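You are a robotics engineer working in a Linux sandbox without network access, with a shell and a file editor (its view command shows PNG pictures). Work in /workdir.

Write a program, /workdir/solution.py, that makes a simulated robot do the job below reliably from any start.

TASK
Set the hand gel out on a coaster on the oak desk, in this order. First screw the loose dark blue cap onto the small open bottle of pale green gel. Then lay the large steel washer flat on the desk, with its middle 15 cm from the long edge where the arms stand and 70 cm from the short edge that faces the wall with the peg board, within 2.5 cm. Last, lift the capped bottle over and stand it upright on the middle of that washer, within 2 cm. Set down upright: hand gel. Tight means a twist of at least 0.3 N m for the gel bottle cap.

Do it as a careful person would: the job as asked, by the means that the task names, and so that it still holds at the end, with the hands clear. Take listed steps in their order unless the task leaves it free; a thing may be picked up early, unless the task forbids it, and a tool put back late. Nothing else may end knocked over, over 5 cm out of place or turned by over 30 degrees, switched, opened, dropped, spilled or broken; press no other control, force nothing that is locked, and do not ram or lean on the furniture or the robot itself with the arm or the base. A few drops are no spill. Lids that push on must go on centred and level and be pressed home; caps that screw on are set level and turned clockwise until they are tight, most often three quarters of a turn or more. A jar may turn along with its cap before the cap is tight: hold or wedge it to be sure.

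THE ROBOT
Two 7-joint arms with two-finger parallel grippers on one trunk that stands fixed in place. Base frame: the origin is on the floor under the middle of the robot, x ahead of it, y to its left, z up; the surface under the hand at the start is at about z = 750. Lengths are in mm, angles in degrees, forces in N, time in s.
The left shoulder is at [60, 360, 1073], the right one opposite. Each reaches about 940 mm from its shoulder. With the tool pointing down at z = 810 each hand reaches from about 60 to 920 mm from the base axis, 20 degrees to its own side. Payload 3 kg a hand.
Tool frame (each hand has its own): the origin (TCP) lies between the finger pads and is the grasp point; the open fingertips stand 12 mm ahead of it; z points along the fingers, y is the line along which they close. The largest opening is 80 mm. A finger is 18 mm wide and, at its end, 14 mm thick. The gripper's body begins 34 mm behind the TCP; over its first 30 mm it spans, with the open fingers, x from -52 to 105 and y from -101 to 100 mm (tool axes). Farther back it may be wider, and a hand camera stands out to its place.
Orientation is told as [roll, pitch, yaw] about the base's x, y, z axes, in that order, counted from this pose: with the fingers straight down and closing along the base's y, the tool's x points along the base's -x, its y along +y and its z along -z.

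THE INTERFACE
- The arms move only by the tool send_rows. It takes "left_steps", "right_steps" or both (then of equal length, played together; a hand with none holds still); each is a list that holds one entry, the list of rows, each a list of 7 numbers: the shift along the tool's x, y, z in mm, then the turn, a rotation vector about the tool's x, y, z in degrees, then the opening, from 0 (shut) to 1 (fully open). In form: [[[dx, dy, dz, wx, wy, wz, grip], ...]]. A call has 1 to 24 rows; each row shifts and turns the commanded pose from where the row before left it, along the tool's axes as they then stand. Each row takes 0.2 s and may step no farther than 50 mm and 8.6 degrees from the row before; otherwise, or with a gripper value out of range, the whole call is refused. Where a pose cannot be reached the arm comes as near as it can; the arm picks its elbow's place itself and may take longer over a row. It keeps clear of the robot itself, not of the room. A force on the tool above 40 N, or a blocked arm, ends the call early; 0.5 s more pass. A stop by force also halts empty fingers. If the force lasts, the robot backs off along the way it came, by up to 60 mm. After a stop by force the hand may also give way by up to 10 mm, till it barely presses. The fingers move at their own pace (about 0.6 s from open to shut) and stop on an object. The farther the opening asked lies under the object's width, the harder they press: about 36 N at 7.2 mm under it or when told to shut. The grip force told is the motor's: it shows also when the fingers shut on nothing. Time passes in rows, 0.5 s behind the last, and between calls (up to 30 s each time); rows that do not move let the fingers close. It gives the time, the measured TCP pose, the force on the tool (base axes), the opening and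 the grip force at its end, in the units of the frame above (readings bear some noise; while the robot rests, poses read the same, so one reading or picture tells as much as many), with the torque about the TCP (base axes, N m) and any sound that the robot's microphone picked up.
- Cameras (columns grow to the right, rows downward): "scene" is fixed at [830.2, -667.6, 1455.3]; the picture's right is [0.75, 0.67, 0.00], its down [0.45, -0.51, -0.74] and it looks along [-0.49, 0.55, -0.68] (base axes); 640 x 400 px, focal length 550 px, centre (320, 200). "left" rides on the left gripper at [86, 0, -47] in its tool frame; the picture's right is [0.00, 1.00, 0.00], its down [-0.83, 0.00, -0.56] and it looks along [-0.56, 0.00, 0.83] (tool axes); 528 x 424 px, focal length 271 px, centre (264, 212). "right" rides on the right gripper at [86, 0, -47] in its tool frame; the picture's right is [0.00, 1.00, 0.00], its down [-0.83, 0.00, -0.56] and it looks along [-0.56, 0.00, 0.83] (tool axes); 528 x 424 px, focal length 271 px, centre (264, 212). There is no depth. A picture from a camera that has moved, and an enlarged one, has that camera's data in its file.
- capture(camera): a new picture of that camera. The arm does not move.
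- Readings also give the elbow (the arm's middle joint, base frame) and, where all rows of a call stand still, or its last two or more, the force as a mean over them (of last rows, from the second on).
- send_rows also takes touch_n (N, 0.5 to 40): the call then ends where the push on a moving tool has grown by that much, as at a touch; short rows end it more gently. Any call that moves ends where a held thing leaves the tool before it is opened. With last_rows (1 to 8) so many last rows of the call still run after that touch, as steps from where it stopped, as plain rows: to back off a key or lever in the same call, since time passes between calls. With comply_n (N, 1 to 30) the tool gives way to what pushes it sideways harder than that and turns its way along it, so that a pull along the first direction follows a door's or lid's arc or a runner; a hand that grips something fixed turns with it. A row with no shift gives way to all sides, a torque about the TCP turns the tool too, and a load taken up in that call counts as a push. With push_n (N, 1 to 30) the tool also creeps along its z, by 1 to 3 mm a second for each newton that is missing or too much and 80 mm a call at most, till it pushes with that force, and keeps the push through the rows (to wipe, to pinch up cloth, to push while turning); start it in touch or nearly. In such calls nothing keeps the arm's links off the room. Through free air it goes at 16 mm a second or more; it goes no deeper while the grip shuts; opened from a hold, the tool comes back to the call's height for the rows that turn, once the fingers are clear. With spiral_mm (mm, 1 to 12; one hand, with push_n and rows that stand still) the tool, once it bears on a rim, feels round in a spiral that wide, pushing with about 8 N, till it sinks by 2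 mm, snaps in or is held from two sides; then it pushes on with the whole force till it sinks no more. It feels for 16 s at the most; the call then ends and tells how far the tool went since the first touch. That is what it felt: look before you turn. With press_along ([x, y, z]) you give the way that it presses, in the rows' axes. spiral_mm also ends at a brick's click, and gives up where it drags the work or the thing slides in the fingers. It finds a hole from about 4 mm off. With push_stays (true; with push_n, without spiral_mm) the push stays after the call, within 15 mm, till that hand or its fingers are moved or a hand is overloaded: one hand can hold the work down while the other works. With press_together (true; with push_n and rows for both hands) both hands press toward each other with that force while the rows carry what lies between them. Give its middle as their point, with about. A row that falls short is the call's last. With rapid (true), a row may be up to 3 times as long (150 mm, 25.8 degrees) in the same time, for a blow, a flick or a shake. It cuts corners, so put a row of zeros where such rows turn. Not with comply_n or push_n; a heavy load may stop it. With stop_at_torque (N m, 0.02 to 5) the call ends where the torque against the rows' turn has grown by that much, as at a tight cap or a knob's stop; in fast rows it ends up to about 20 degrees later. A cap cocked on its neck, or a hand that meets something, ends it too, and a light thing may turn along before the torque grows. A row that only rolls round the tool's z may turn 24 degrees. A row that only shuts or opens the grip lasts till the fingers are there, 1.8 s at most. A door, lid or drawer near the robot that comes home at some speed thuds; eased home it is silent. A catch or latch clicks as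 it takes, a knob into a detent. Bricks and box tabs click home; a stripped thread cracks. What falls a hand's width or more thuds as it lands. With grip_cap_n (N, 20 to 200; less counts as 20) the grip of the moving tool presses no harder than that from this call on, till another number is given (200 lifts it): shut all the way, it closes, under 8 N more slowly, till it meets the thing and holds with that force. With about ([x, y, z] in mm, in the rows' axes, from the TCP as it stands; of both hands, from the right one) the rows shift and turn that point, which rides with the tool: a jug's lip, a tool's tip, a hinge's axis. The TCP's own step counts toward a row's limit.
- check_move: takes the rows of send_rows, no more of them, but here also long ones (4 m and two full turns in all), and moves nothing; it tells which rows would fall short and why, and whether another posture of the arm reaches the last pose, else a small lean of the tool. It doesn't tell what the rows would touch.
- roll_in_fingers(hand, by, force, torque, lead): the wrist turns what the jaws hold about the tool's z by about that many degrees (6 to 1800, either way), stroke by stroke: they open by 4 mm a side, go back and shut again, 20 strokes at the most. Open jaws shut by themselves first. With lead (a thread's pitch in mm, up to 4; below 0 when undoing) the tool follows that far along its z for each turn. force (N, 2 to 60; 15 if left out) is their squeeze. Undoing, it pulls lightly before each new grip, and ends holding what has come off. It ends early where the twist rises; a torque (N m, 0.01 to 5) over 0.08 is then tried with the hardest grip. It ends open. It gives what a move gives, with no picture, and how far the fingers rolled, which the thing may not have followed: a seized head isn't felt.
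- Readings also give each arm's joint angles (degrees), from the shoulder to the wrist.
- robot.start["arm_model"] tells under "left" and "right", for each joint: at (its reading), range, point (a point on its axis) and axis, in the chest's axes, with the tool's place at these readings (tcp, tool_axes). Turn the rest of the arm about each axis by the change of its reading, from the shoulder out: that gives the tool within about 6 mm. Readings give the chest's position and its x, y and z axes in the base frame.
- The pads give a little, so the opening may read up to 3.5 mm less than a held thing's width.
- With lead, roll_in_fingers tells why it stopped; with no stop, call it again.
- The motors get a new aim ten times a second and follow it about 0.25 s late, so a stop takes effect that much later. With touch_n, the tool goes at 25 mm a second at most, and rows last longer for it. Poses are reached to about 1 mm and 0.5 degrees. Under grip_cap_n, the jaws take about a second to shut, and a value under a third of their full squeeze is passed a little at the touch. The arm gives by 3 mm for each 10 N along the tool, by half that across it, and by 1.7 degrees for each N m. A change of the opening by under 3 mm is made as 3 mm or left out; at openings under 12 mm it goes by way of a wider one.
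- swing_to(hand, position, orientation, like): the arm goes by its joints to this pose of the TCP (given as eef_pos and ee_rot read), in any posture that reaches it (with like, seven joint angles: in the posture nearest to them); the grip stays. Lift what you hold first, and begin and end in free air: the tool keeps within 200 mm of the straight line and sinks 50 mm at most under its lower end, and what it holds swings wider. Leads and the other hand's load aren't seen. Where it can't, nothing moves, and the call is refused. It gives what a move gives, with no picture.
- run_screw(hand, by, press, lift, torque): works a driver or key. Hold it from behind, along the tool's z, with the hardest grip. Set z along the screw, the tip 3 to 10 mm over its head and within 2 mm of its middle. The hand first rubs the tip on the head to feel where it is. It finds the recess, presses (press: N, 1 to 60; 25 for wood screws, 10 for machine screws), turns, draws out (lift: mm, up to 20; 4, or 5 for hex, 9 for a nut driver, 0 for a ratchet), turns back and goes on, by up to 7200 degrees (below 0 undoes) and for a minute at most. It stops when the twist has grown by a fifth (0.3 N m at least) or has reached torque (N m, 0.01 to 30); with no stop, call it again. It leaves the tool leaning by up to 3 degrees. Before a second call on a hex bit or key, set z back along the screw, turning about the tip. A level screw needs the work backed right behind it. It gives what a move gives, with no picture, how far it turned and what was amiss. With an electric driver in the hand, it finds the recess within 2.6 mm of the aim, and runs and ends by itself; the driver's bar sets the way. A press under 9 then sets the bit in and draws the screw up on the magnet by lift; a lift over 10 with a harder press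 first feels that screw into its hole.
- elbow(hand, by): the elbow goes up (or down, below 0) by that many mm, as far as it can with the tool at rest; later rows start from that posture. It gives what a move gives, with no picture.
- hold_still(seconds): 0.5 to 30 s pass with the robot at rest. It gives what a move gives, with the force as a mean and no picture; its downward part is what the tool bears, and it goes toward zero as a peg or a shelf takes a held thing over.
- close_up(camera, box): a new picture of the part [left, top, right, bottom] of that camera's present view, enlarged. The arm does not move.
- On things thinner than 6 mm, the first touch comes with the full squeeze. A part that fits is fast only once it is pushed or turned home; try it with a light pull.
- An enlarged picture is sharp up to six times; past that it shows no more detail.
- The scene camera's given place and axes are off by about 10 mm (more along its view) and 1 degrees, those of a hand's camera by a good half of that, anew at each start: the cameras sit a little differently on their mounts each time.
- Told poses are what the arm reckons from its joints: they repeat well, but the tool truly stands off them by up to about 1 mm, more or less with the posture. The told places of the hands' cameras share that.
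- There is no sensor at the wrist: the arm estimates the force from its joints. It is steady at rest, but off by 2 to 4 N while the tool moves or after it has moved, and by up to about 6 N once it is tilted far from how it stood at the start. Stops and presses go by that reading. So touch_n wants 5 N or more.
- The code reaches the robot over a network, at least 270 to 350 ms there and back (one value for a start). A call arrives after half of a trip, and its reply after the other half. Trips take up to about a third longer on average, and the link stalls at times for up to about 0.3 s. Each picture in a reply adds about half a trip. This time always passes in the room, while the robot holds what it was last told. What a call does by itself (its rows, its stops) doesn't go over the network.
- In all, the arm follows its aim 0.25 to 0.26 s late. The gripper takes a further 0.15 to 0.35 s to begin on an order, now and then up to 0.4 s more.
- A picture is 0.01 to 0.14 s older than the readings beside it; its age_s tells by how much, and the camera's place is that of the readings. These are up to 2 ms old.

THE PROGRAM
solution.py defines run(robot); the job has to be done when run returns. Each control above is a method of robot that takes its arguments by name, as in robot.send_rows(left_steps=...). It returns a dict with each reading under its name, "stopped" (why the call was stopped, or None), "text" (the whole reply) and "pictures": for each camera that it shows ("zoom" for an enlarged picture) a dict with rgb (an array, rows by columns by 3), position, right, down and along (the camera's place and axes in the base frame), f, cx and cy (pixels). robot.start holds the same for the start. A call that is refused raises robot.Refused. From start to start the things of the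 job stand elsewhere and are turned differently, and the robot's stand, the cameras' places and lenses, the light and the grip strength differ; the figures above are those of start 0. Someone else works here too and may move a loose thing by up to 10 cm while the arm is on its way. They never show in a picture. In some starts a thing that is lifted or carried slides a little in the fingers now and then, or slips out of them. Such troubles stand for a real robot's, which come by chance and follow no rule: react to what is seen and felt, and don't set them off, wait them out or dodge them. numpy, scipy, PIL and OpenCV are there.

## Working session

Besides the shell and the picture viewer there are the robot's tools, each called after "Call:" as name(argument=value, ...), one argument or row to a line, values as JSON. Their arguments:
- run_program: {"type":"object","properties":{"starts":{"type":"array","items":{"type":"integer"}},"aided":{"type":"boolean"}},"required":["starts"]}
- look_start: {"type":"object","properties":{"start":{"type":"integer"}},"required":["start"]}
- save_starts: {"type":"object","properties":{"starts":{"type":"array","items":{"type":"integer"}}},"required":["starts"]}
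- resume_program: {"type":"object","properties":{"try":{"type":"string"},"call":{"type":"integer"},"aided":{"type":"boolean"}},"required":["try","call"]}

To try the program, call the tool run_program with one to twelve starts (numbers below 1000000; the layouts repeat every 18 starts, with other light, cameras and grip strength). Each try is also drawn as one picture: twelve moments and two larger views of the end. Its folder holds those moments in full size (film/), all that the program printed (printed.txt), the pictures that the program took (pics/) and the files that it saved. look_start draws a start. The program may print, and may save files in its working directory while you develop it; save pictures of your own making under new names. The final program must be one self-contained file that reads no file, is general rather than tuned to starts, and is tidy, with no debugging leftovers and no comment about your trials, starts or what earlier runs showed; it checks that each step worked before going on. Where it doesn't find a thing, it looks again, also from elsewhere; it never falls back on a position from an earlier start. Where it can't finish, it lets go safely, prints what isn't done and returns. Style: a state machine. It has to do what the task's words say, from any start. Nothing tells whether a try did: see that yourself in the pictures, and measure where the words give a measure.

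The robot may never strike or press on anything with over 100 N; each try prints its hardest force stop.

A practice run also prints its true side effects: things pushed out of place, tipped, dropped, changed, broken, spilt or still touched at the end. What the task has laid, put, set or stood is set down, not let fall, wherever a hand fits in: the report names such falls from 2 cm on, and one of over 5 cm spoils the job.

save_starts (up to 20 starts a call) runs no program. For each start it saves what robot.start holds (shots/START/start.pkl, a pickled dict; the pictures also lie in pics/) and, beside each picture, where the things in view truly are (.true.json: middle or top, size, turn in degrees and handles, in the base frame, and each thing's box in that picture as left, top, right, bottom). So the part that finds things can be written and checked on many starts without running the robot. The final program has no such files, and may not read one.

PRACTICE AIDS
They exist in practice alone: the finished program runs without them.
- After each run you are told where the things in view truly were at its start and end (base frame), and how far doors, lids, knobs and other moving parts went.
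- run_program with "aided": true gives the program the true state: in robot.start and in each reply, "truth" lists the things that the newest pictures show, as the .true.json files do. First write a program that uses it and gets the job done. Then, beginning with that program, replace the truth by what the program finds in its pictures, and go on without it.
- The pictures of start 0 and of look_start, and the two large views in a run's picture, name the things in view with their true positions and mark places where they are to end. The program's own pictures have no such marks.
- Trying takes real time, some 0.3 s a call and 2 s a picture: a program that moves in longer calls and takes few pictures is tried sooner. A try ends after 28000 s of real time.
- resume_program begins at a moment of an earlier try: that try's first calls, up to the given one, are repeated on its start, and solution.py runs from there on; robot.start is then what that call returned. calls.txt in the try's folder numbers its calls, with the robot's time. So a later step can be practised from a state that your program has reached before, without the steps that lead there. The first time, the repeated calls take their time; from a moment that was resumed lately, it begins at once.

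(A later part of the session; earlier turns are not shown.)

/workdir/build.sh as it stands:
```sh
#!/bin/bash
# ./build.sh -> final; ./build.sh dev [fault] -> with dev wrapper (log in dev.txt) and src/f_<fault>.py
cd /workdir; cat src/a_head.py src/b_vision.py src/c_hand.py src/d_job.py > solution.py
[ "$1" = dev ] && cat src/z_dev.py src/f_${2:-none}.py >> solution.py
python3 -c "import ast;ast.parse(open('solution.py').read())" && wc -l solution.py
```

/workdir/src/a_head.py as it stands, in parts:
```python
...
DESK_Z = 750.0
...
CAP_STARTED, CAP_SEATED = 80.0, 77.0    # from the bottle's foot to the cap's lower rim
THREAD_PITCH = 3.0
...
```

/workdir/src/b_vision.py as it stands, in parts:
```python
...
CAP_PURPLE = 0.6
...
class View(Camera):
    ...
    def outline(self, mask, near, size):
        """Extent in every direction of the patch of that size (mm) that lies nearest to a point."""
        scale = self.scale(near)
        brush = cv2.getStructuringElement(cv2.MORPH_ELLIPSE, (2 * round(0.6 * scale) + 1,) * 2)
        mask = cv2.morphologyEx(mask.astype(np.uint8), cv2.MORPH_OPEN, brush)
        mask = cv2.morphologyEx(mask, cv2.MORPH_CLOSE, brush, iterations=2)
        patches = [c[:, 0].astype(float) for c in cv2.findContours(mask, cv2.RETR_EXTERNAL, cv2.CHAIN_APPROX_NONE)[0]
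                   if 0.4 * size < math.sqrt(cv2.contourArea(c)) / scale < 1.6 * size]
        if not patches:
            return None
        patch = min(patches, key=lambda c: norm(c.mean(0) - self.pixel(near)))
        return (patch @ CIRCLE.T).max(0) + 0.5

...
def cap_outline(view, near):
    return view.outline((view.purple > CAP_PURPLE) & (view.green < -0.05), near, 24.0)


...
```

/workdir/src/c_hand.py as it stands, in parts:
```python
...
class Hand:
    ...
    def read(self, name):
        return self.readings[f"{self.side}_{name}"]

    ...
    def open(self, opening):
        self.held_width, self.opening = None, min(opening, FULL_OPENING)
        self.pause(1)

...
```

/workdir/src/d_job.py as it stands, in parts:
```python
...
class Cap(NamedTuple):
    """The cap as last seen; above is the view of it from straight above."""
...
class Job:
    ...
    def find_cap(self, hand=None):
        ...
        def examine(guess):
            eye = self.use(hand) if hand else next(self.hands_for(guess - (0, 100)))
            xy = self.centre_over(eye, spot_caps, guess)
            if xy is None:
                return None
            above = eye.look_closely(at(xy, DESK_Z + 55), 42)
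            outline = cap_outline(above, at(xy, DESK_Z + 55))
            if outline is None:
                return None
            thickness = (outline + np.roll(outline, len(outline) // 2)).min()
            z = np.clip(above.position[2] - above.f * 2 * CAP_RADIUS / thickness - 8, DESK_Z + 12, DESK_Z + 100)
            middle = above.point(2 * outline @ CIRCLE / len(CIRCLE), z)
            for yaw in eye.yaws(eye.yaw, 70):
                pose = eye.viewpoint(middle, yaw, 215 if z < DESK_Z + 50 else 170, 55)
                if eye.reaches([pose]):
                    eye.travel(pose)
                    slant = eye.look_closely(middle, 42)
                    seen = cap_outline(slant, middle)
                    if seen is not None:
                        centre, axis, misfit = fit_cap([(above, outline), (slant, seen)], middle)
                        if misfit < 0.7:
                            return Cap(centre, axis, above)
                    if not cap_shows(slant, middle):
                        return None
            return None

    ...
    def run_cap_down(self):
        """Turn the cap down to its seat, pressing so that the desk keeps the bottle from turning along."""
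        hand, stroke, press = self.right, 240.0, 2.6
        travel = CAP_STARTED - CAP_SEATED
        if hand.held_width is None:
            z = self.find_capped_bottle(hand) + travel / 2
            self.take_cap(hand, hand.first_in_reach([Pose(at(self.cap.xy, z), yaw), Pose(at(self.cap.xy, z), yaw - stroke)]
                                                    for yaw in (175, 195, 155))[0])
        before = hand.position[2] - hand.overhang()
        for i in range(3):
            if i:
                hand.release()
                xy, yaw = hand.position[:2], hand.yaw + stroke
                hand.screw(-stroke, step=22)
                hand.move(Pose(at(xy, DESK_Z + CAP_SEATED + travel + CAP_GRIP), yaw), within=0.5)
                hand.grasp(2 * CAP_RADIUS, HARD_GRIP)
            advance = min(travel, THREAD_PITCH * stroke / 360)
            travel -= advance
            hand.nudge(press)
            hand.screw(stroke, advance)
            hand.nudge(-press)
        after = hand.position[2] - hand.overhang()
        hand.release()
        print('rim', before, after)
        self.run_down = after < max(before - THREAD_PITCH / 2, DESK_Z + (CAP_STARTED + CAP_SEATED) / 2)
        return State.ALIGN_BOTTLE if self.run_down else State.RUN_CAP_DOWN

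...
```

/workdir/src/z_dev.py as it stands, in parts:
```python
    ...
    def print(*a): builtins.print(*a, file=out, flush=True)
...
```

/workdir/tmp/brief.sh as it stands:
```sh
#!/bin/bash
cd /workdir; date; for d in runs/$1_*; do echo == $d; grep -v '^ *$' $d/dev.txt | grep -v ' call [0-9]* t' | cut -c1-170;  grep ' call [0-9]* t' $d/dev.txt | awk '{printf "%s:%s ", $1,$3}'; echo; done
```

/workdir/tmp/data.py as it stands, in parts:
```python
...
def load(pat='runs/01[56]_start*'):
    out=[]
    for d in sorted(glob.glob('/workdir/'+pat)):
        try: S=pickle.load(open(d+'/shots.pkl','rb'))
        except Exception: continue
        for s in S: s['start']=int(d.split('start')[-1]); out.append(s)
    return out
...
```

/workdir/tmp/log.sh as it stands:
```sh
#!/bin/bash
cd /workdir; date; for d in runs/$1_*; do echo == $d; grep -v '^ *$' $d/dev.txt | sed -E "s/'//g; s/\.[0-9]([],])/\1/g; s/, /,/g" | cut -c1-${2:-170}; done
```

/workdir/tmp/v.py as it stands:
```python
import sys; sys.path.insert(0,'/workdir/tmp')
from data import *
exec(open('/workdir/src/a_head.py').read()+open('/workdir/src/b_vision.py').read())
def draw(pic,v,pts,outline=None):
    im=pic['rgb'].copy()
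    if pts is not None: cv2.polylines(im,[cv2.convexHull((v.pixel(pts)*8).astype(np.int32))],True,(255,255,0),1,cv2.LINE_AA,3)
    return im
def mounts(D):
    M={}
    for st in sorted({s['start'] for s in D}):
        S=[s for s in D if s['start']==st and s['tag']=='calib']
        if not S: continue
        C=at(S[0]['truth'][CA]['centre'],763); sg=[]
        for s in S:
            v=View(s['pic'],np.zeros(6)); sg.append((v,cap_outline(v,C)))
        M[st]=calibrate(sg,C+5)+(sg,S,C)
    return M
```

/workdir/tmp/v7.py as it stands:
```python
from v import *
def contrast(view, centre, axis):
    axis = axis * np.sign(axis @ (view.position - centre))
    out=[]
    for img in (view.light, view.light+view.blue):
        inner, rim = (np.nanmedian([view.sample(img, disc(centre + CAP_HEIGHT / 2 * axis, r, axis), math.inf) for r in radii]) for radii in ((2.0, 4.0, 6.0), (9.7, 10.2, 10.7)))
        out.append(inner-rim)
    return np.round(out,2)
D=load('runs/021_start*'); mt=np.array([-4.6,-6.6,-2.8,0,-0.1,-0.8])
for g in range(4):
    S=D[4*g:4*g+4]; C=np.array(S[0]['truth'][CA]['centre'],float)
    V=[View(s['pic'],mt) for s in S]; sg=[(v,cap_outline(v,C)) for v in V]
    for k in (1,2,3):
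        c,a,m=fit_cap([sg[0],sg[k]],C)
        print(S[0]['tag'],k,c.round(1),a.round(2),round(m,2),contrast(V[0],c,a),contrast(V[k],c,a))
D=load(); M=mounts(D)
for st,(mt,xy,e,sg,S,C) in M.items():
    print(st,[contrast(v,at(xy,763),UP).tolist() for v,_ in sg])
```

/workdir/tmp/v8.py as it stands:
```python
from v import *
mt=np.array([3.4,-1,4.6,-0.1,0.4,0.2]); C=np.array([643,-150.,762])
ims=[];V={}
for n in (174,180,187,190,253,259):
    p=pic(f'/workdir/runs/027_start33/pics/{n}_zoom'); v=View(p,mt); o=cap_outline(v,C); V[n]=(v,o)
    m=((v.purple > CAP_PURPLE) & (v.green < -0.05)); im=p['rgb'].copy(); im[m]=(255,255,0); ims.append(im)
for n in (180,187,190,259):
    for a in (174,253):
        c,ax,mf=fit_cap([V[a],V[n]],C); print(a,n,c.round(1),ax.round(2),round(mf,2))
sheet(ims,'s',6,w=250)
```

View /workdir/tmp/s.png

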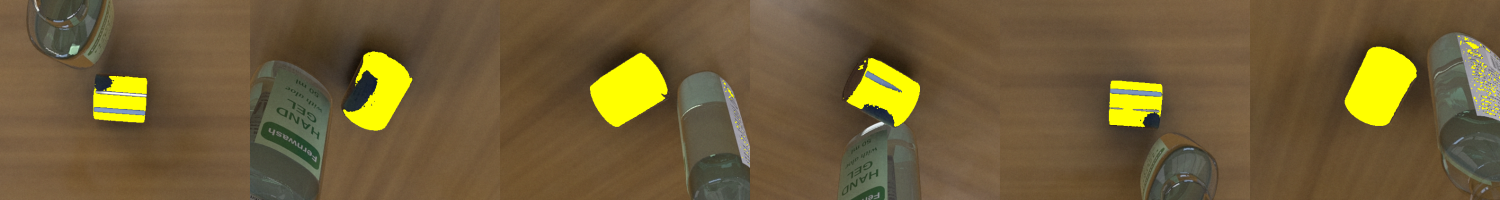

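```bash
cd /workdir && python3 - <<'E'
def rep(a,b,n=1):
    global s
    assert s.count(a)==n,(a,s.count(a)); s=s.replace(a,b)
p='src/b_vision.py'; s=open(p).read()
rep("mask = cv2.morphologyEx(mask, cv2.MORPH_CLOSE, brush, iterations=2)","mask = cv2.morphologyEx(mask, cv2.MORPH_CLOSE, brush, iterations=5)     # bridges streaks of light")
rep("(view.purple > CAP_PURPLE) & (view.green < -0.05), near","((view.purple > CAP_PURPLE) & (view.green < -0.05)) | (view.blue > 0.95), near")
open(p,'w').write(s)
p='src/d_job.py'; s=open(p).read()
rep("self.run_down = after < max(before - THREAD_PITCH / 2, DESK_Z + (CAP_STARTED + CAP_SEATED) / 2)","self.run_down = after < max(before - THREAD_PITCH / 2, DESK_Z + CAP_SEATED + 2)")
open(p,'w').write(s)
E
cd tmp; python3 v8.py; python3 v7.py | head -12 | cut -c1-60; python3 - <<'E'
from v import *
D=load(); M=mounts(D)
for st,(mt,xy,e,sg,S,C) in M.items(): print(st,(xy-C[:2]).round(1),e.round(2))
E
```

```text
174 180 [ 643.1 -148.   760.8] [ 0.05  1.   -0.03] 0.71
253 180 [ 643.2 -147.5  761.3] [ 0.05  1.   -0.04] 0.71
174 187 [ 642.9 -147.2  761.6] [0.07 1.   0.04] 0.76
253 187 [ 643.  -147.   761.4] [0.06 1.   0.03] 0.69
174 190 [ 642.8 -148.2  760.6] [ 0.04  1.   -0.07] 1.05
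253 190 [ 643.4 -147.6  761.6] [ 0.04  1.   -0.06] 1.07
174 259 [ 643.3 -147.2  761.9] [0.07 1.   0.02] 0.63
253 259 [ 643.2 -147.   761.6] [0.07 1.   0.01] 0.54
lying 1 [ 517.5 -330.9  761.9] [1.   0.01 0.  ] 0.33 [0.18 0
lying 2 [ 517.3 -330.9  762.2] [1. 0. 0.] 0.34 [-0.01  0.27]
lying 3 [ 517.3 -330.7  761.8] [ 1.    0.01 -0.  ] 0.29 [0.0
upside 1 [ 524.9 -330.4  763.9] [0.04 0.01 1.  ] 0.2 [-1.22 
upside 2 [ 525.1 -330.   763.2] [ 0.05 -0.03  1.  ] 0.25 [-1
upside 3 [ 524.9 -329.7  762.6] [ 0.06 -0.05  1.  ] 0.25 [-1
lying 1 [ 521.6 -334.5  762.5] [-0.39  0.92 -0.01] 0.26 [-0.
lying 2 [ 521.5 -334.6  761.8] [-0.4   0.92 -0.  ] 0.27 [-0.
lying 3 [ 521.5 -334.4  761.8] [-0.39  0.92  0.02] 0.18 [-0.
upright 1 [ 527.2 -330.8  763.6] [-0.  0.  1.] 0.26 [-0.41  
upright 2 [ 527.5 -330.9  763.6] [-0.    0.01  1.  ] 0.23 [-
upright 3 [ 527.  -330.7  762.3] [0.05 0.01 1.  ] 0.29 [-0.4
6 [ 0.5 -0.7] [0.32 0.36 0.24 0.45]
7 [ 0.7 -0.1] [0.46 0.42 0.27 0.5 ]
8 [ 0.4 -0.4] [0.32 0.37 0.25 0.46]
9 [0.5 0.1] [0.28 0.37 0.26 0.46]
10 [-0.1  0.2] [0.35 0.31 0.27 0.45]
11 [ 0.5 -0.3] [0.3  0.4  0.27 0.48]
12 [ 0.1 -0.4] [0.22 0.28 0.24 0.46]
13 [ 0.7 -0.1] [0.5  0.44 0.29 0.52]
```

```bash
cd /workdir && python3 - <<'E'
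def rep(a,b,n=1):
    global s
    assert s.count(a)==n,(a,s.count(a)); s=s.replace(a,b)
p='src/d_job.py'; s=open(p).read()
rep("                        if misfit < 0.7:\n                            return Cap(centre, axis, above)","                        cap = Cap(centre, axis, above)\n                        if misfit < (1.0 if cap.lying else 0.7):\n                            return cap")
open(p,'w').write(s)
E
./build.sh dev move
```

```text
1441 solution.py
```

Call:
run_program(
  starts=[35,22,24],
  aided=true,
)

```text
start 35: the program ran to its end; ended at 619 s after 457 calls; force stops 0; side effects: none; picture: runs/028_start35/film.png
truly, at the start (base frame, mm): hand gel bottle middle [488.0, -429.0, 794.0], turned 131.0 degrees; large steel washer middle [609.0, 86.0, 752.0], turned 2.0 degrees; oak desk top top [475.0, 150.0, 750.0], turned -90.0 degrees; blue press top middle [500.0, -150.0, 774.0], turned to 0.0 degrees (shut 0.0, open 20.0); gel bottle cap middle [500.0, -150.0, 760.0], turned -90.0 degrees; rechargeable battery middle [637.0, 379.0, 778.0], turned 95.0 degrees; rechargeable battery middle [673.0, 379.0, 778.0], turned -16.0 degrees; video adapter middle [752.0, -485.0, 759.0], turned 0.0 degrees; small usb plug middle [828.0, -233.0, 753.0], turned -58.0 degrees; rechargeable battery middle [637.0, 415.0, 778.0], turned 58.0 degrees; audio lead middle [846.0, -353.0, 759.0]; monitor lead plug middle [752.0, -540.0, 758.0], turned 0.0 degrees; rechargeable battery middle [673.0, 415.0, 778.0], turned -53.0 degrees; adapter lead middle [867.0, -370.0, 769.0]; battery rack middle [655.0, 415.0, 761.0], turned -90.0 degrees; front thumb screw middle [739.0, -560.0, 758.0], turned to 0.0 degrees (shut 0.0, open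 720.0)
truly, at the end (base frame, mm): hand gel bottle middle [495.0, 190.0, 799.0], turned 18.0 degrees; large steel washer middle [491.0, 199.0, 752.0], turned 2.0 degrees; oak desk top top [475.0, 150.0, 750.0], turned -90.0 degrees; parts scale middle [530.0, -655.0, 759.0], turned -90.0 degrees; parts scale tare button middle [444.0, -710.0, 769.0], slid to -0.0 (shut 0.0, open 2.0); rechargeable battery middle [637.0, 451.0, 778.0], turned 21.0 degrees; rechargeable battery middle [637.0, 415.0, 778.0], turned 58.0 degrees; circuit board middle [655.0, 595.0, 757.0], turned -90.0 degrees; rechargeable battery middle [673.0, 451.0, 778.0], turned -90.0 degrees; rechargeable battery middle [637.0, 379.0, 778.0], turned 95.0 degrees; rechargeable battery middle [673.0, 415.0, 778.0], turned -53.0 degrees; battery rack middle [655.0, 415.0, 761.0], turned -90.0 degrees
truly, parts that move: blue press top turns from 0 (shut) to 20 (open) degrees: 0 at the start, 0 to 0 on the way, 0 at the end; front thumb screw turns from 0 (shut) to 720 (open) degrees: 0 at the start, 0 to 0 on the way, 0 at the end; test button slides from 0 (shut) to 2 (open) mm: -0 at the start, -0 to -0 on the way, -0 at the end; battery tester lid turns from 0 (shut) to 125 (open) degrees: -0 at the start, -0 to -0 on the way, -0 at the end; battery charger lid turns from 0 (shut) to 125 (open) degrees: -0 at the start, -0 to -0 on the way, -0 at the end; heat dial turns from -135 (shut) to 135 (open) degrees: -135 at the start, -135 to -135 on the way, -135 at the end; back thumb screw turns from 0 (shut) to 720 (open) degrees: 0 at the start, 0 to 0 on the way, 0 at the end; parts scale tare button slides from 0 (shut) to 2 (open) mm: -0 at the start, -0 to -0 on the way, -0 at the end

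start 22: the program ran to its end; ended at 682 s after 483 calls; force stops 0; side effects: none; picture: runs/028_start22/film.png
truly, at the start (base frame, mm): hand gel bottle middle [428.0, -106.0, 794.0], turned 40.0 degrees; large steel washer middle [574.0, 83.0, 752.0], turned 166.0 degrees; oak desk top top [475.0, 200.0, 750.0], turned -90.0 degrees; blue press top middle [500.0, -100.0, 774.0], turned to 0.0 degrees (shut 0.0, open 20.0); gel bottle cap middle [500.0, -100.0, 760.0], turned -90.0 degrees; rechargeable battery middle [637.0, 429.0, 778.0], turned 95.0 degrees; rechargeable battery middle [673.0, 429.0, 778.0], turned -16.0 degrees; rechargeable battery middle [637.0, 465.0, 778.0], turned 58.0 degrees; rechargeable battery middle [673.0, 465.0, 778.0], turned -53.0 degrees; rechargeable battery middle [637.0, 501.0, 778.0], turned 21.0 degrees; battery rack middle [655.0, 465.0, 761.0], turned -90.0 degrees; test button middle [760.0, 435.0, 786.0], slid to -0.0 (shut 0.0, open 2.0); rechargeable battery middle [673.0, 501.0, 778.0], turned -90.0 degrees; battery tester lid middle [811.0, 435.0, 806.0], turned to -0.0 degrees (shut 0.0, open 125.0); battery tester middle [792.0, 435.0, 779.0], turned -90.0 degrees
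truly, at the end (base frame, mm): hand gel bottle middle [493.0, 242.0, 799.0], turned 14.0 degrees; large steel washer middle [489.0, 251.0, 752.0], turned 165.0 degrees; oak desk top top [475.0, 200.0, 750.0], turned -90.0 degrees; parts scale tare button middle [444.0, -660.0, 769.0], slid to -0.0 (shut 0.0, open 2.0); parts scale middle [530.0, -605.0, 759.0], turned -90.0 degrees; blue press top middle [493.0, 242.0, 854.0], turned to 0.0 degrees (shut 0.0, open 20.0); gel bottle cap middle [493.0, 242.0, 840.0], turned -66.0 degrees; motor switch middle [582.0, -794.0, 791.0], slid to 0.0 (shut 0.0, open 12.0); motor test rig lid middle [611.0, -800.0, 807.0], turned to -0.0 degrees (shut 0.0, open 125.0)
truly, parts that move: blue press top turns from 0 (shut) to 20 (open) degrees: 0 at the start, 0 to 0 on the way, 0 at the end; test button slides from 0 (shut) to 2 (open) mm: -0 at the start, -0 to -0 on the way, -0 at the end; battery tester lid turns from 0 (shut) to 125 (open) degrees: -0 at the start, -0 to -0 on the way, -0 at the end; motor test rig lid turns from 0 (shut) to 125 (open) degrees: -0 at the start, -0 to -0 on the way, -0 at the end; heat dial turns from -135 (shut) to 135 (open) degrees: -135 at the start, -135 to -135 on the way, -135 at the end; soldering station button slides from 0 (shut) to 2 (open) mm: -0 at the start, -0 to -0 on the way, -0 at the end; microphone clip turns from 0 (shut) to 18 (open) degrees: -0 at the start, -0 to -0 on the way, -0 at the end; parts scale tare button slides from 0 (shut) to 2 (open) mm: -0 at the start, -0 to -0 on the way, -0 at the end

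start 24: the program ran to its end; ended at 924 s after 677 calls; force stops 0; side effects: none; picture: runs/028_start24/film.png
truly, at the start (base frame, mm): hand gel bottle middle [456.0, -223.0, 794.0], turned 131.0 degrees; large steel washer middle [707.0, 46.0, 752.0], turned -25.0 degrees; oak desk top top [475.0, 200.0, 750.0], turned -90.0 degrees; blue press top middle [500.0, -100.0, 774.0], turned to 0.0 degrees (shut 0.0, open 20.0); gel bottle cap middle [500.0, -100.0, 760.0], turned -90.0 degrees; rechargeable battery middle [637.0, 429.0, 778.0], turned 95.0 degrees; rechargeable battery middle [673.0, 429.0, 778.0], turned -16.0 degrees; video adapter middle [752.0, -435.0, 759.0], turned 0.0 degrees; rechargeable battery middle [637.0, 465.0, 778.0], turned 58.0 degrees; test button middle [760.0, 435.0, 786.0], slid to -0.0 (shut 0.0, open 2.0); rechargeable battery middle [673.0, 465.0, 778.0], turned -53.0 degrees; battery rack middle [655.0, 465.0, 761.0], turned -90.0 degrees; battery tester lid middle [811.0, 435.0, 806.0], turned to -0.0 degrees (shut 0.0, open 125.0); monitor lead plug middle [752.0, -490.0, 758.0], turned 0.0 degrees; front thumb screw middle [739.0, -510.0, 758.0], turned to 0.0 degrees (shut 0.0, open 720.0); audio lead middle [846.0, -303.0, 759.0]
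truly, at the end (base frame, mm): hand gel bottle middle [491.0, 240.0, 799.0], turned -175.0 degrees; large steel washer middle [490.0, 250.0, 752.0], turned -27.0 degrees; oak desk top top [475.0, 200.0, 750.0], turned -90.0 degrees; parts scale tare button middle [444.0, -660.0, 769.0], slid to -0.0 (shut 0.0, open 2.0); parts scale middle [530.0, -605.0, 759.0], turned -90.0 degrees; rechargeable battery middle [637.0, 465.0, 778.0], turned 58.0 degrees; blue press top middle [491.0, 240.0, 854.0], turned to 0.0 degrees (shut 0.0, open 20.0); gel bottle cap middle [491.0, 240.0, 840.0], turned 81.0 degrees; rechargeable battery middle [637.0, 429.0, 778.0], turned 95.0 degrees; rechargeable battery middle [673.0, 501.0, 778.0], turned -90.0 degrees; rechargeable battery middle [673.0, 465.0, 778.0], turned -53.0 degrees; battery rack middle [655.0, 465.0, 761.0], turned -90.0 degrees; rechargeable battery middle [673.0, 429.0, 778.0], turned -16.0 degrees; motor switch middle [582.0, -794.0, 791.0], slid to 0.0 (shut 0.0, open 12.0); motor test rig lid middle [612.0, -800.0, 807.0], turned to -0.0 degrees (shut 0.0, open 125.0)
truly, parts that move: blue press top turns from 0 (shut) to 20 (open) degrees: 0 at the start, 0 to 0 on the way, 0 at the end; test button slides from 0 (shut) to 2 (open) mm: -0 at the start, -0 to -0 on the way, -0 at the end; battery tester lid turns from 0 (shut) to 125 (open) degrees: -0 at the start, -0 to -0 on the way, -0 at the end; front thumb screw turns from 0 (shut) to 720 (open) degrees: 0 at the start, 0 to 0 on the way, 0 at the end; motor test rig lid turns from 0 (shut) to 125 (open) degrees: -0 at the start, -0 to -0 on the way, -0 at the end; heat dial turns from -135 (shut) to 135 (open) degrees: -135 at the start, -135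 to -135 on the way, -135 at the end; microphone clip turns from 0 (shut) to 18 (open) degrees: -0 at the start, -0 to -0 on the way, -0 at the end; back thumb screw turns from 0 (shut) to 720 (open) degrees: 0 at the start, 0 to 0 on the way, 0 at the end
```

```bash
cd /workdir && tmp/brief.sh 028 | grep -v -E "^tw|^mounts"
```

```text
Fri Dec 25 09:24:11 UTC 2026
== runs/028_start22
inject bottle [45. 25.]
inject bottle [ 41. -44.]
inject cap [19. 28.]
Setback in FETCH_CAP: the cap is no longer where it was.
rim 829.4 828.2
inject cap [ 50. -15.]
Setback in ALIGN_BOTTLE: the bottle does not show under its cap.
inject cap [-6. 78.]
Setback in ALIGN_BOTTLE: the bottle does not show under its cap.
The cap is tight: it took a twist of 0.53 N m.
inject washer [-30. -19.]
inject cap [ 27. -43.]
Setback in STAND_BOTTLE: the cap is no longer where it was.
The washer lies 1 mm from its place; the bottle stands on it, 10 mm from its middle.
The job is done.
survey:80 place_open_bottle:89 place_open_bottle:113 place_open_bottle:120 place_open_bottle:127 fetch_cap:137 take_stock:154 place_open_bottle:158 fetch_cap:173 start_cap:226 run_cap_down:258 align_bottle:265 take_stock:282 align_bottle:301 align_bottle:308 take_stock:325 align_bottle:332 tighten_cap:370 lay_washer:378 lay_washer:400 lay_washer:403 stand_bottle:417 take_stock:432 lay_washer:436 stand_bottle:474 check_result:481 
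== runs/028_start24
inject bottle [-38. -32.]
inject bottle [-71. -52.]
inject cap [ 6. 18.]
Setback in FETCH_CAP: the cap is no longer where it was.
rim 831.4 828.15
inject cap [-55. -25.]
Setback in ALIGN_BOTTLE: the bottle does not show under its cap.
inject cap [ -5. -53.]
Setback in ALIGN_BOTTLE: the bottle does not show under its cap.
The cap is tight: it took a twist of 0.61 N m.
inject washer [33. 13.]
   stop 349 stopped in row 16 (left hand): the held thing left the tool; the commanded pose is now the measured one
Setback in LAY_WASHER: what the left hand held has slipped.
inject cap [  3. -69.]
   stop 483 stopped in row 4 (left hand): the held thing left the tool; the commanded pose is now the measured one
Setback in STAND_BOTTLE: what the left hand held has slipped.
Setback in STAND_BOTTLE: the right arm fell short.
The washer lies 1 mm from its place; the bottle stands on it, 10 mm from its middle.
The job is done.
survey:81 place_open_bottle:89 place_open_bottle:112 place_open_bottle:119 place_open_bottle:126 fetch_cap:136 take_stock:152 place_open_bottle:156 fetch_cap:171 start_cap:183 run_cap_down:216 align_bottle:223 take_stock:240 align_bottle:259 align_bottle:266 take_stock:280 align_bottle:287 tighten_cap:325 lay_washer:333 lay_washer:349 take_stock:362 lay_washer:385 lay_washer:388 stand_bottle:428 lay_washer:431 stand_bottle:455 lay_washer:458 stand_bottle:483 take_stock:502 set_upright:520 take_stock:538 set_upright:556 take_stock:563 lay_washer:585 lay_washer:588 stand_bottle:614 take_stock:629 lay_washer:633 stand_bottle:669 check_result:676 
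== runs/028_start35
inject bottle [-19. -53.]
inject bottle [-48. -12.]
inject cap [  2. -12.]
Setback in FETCH_CAP: the cap is no longer where it was.
rim 830.35 826.95
inject cap [ 30. -25.]
Setback in ALIGN_BOTTLE: the cap is no longer where it was.
inject cap [ 42. -30.]
Setback in ALIGN_BOTTLE: the bottle does not show under its cap.
The cap is tight: it took a twist of 0.56 N m.
inject washer [ 24. -39.]
inject cap [27.  0.]
Setback in STAND_BOTTLE: the cap is no longer where it was.
The washer lies 2 mm from its place; the bottle stands on it, 10 mm from its middle.
The job is done.
survey:81 place_open_bottle:89 place_open_bottle:111 place_open_bottle:118 place_open_bottle:125 fetch_cap:135 take_stock:148 place_open_bottle:152 fetch_cap:167 start_cap:199 run_cap_down:230 align_bottle:240 take_stock:255 align_bottle:272 align_bottle:279 take_stock:294 align_bottle:301 tighten_cap:341 lay_washer:349 lay_washer:374 lay_washer:377 stand_bottle:391 take_stock:407 lay_washer:411 stand_bottle:448 check_result:455 
```

```bash
cd /workdir && tmp/log.sh 028 150 | sed -n '/start24/,/start35/p' | sed -n '/call 385/,$p' | head -24; tmp/log.sh 028 150 | sed -n '/start22/,/start24/p' | grep -E "call (173|226|258)"; sed -n 600,616p runs/028_start24/calls.txt | tr '\n' ';'; ls runs/028_start24/pics/*.png | xargs -n1 basename | awk -F_ '$1>430 && $1<720' | tr '\n' ' '
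```

```text
lay_washer call 385 t514 {c: [605,-238],b: [605,-238],w: [488,250]} y90 | h[602,-168,794]y89t0 g[602,-168,836]y-16t0 l[490,250,752]y-25t0
lay_washer call 388 t516 {c: [605,-238],b: [605,-238],w: [488,250]} y90 | h[602,-168,794]y89t0 g[602,-168,836]y-16t0 l[490,250,752]y-25t0
stand_bottle call 428 t574 {c: [508,178],b: [508,178],w: [488,250]} y91 | h[511,171,794]y15t0 g[511,171,836]y-90t0 l[490,250,752]y-25t0
lay_washer call 431 t576 {c: [508,178],b: [508,178],w: [489,250]} y91 | h[511,171,794]y15t0 g[511,171,836]y-90t0 l[490,250,752]y-25t0
stand_bottle call 455 t603 {c: [508,177],b: [508,177],w: [489,250]} y14 | h[509,176,794]y19t0 g[509,176,836]y-86t0 l[490,250,752]y-25t0
lay_washer call 458 t604 {c: [508,177],b: [508,177],w: [490,250]} y14 | h[509,176,794]y19t0 g[509,176,836]y-86t0 l[490,250,752]y-25t0
   stop 483 stopped in row 4 (left hand): the held thing left the tool; the commanded pose is now the measured one
stand_bottle call 483 t632 {c: [500,210],b: [500,210],w: [490,250]} y19 | h[507,177,763]y6t91 g[512,136,762]y-175t91 l[482,279,752]y-27t0
Setback in STAND_BOTTLE: what the left hand held has slipped.
take_stock call 502 t656 {c: [509,133],b: [509,133],w: [490,250]} y19 | h[505,177,762]y6t90 g[509,136,762]y-175t90 l[482,279,752]y-27t0
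set_upright call 520 t687 {c: [540,0],b: [509,133],w: [490,250]} y19 | h[496,-6,762]y97t90 g[537,-1,762]y-85t90 l[482,279,752]y-27t0
take_stock call 538 t708 {c: [540,-1],b: [540,-1],w: [490,250]} y19 | h[496,-6,762]y97t90 g[537,-1,762]y-85t90 l[482,279,752]y-27t0
set_upright call 556 t746 {c: [540,-300],b: [540,-1],w: [490,250]} y19 | h[537,-299,794]y-90t0 g[537,-299,836]y165t0 l[482,279,752]y-27t0
take_stock call 563 t752 {c: [537,-300],b: [537,-300],w: [490,250]} y19 | h[537,-299,794]y-90t0 g[537,-299,836]y165t0 l[482,279,752]y-27t0
lay_washer call 585 t788 {c: [537,-300],b: [537,-300],w: [489,250]} y19 | h[537,-299,794]y-90t0 g[537,-299,836]y165t0 l[490,250,752]y-27t0
lay_washer call 588 t789 {c: [537,-300],b: [537,-300],w: [489,249]} y19 | h[537,-299,794]y-90t0 g[537,-299,836]y165t0 l[490,250,752]y-27t0
stand_bottle call 614 t832 {c: [504,94],b: [504,94],w: [489,249]} y88 | h[504,94,800]y-174t1 g[505,95,841]y81t1 l[490,250,752]y-27t0
Setback in STAND_BOTTLE: the right arm fell short.
take_stock call 629 t856 {c: [503,93],b: [503,93],w: [489,249]} y88 | h[504,94,794]y-174t0 g[504,94,836]y81t0 l[490,250,752]y-27t0
lay_washer call 633 t863 {c: [503,93],b: [503,93],w: [489,249]} y88 | h[504,94,794]y-174t0 g[504,94,836]y81t0 l[490,250,752]y-27t0
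stand_bottle call 669 t916 {c: [490,239],b: [490,239],w: [489,249]} y6 | h[491,240,799]y-175t0 g[491,240,840]y81t0 l[490,250,752]y-27t0
The washer lies 1 mm from its place; the bottle stands on it,10 mm from its middle.
check_result call 676 t920 {c: [490,239],b: [490,239],w: [489,249]} y8 | h[491,240,799]y-175t0 g[491,240,840]y81t0 l[490,250,752]y-27t0
The job is done.
fetch_cap call 173 t224 {c: [500,-100],b: [599,-164],w: [573,83]} y92 | h[600,-163,794]y90t0 g[500,-100,760]y-90t0 l[574,83,752]y166t0
start_cap call 226 t295 {c: [599,-164],b: [599,-164],w: [573,83]} y92 | h[600,-163,795]y90t0 g[600,-163,840]y91t0 l[574,83,752]y166t0
run_cap_down call 258 t350 {c: [599,-164],b: [599,-164],w: [573,83]} y92 | h[599,-163,794]y152t0 g[599,-163,836]y90t0 l[574,83,752]y166t0
600 803.0 s check_move;601 803.3 s check_move;602 806.6 s send_rows;603 806.9 s close_up;604 810.2 s send_rows;605 811.3 s send_rows;606 812.3 s send_rows;607 813.3 s send_rows;608 815.9 s send_rows;609 817.1 s send_rows;610 822.8 s send_rows;611 828.3 s send_rows;612 829.6 s send_rows;613 830.6 s send_rows;614 831.6 s send_rows;615 833.4 s send_rows;616 834.9 s send_rows;432_left.png 438_right.png 441_right.png 444_right.png 447_right.png 448_zoom.png 451_zoom.png 456_zoom.png 467_zoom.png 468_left.png 477_left.png 481_left.png 482_zoom.png 485_zoom.png 489_zoom.png 495_zoom.png 496_left.png 505_left.png 508_left.png 510_zoom.png 513_zoom.png 517_zoom.png 525_zoom.png 526_left.png 529_zoom.png 541_left.png 544_left.png 545_zoom.png 548_zoom.png 551_left.png 554_left.png 557_zoom.png 575_right.png 576_zoom.png 579_zoom.png 583_zoom.png 588_right.png 591_right.png 595_zoom.png 610_right.png 611_zoom.png 615_zoom.png 619_left.png 622_left.png 640_left.png 646_right.png 647_zoom.png 650_zoom.png 656_zoom.png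 679_right.png 680_zoom.png 683_zoom.png 687_left.png 693_right.png 694_zoom.png 697_zoom.png 703_zoom.png 711_zoom.png 712_left.png 715_zoom.png 
```

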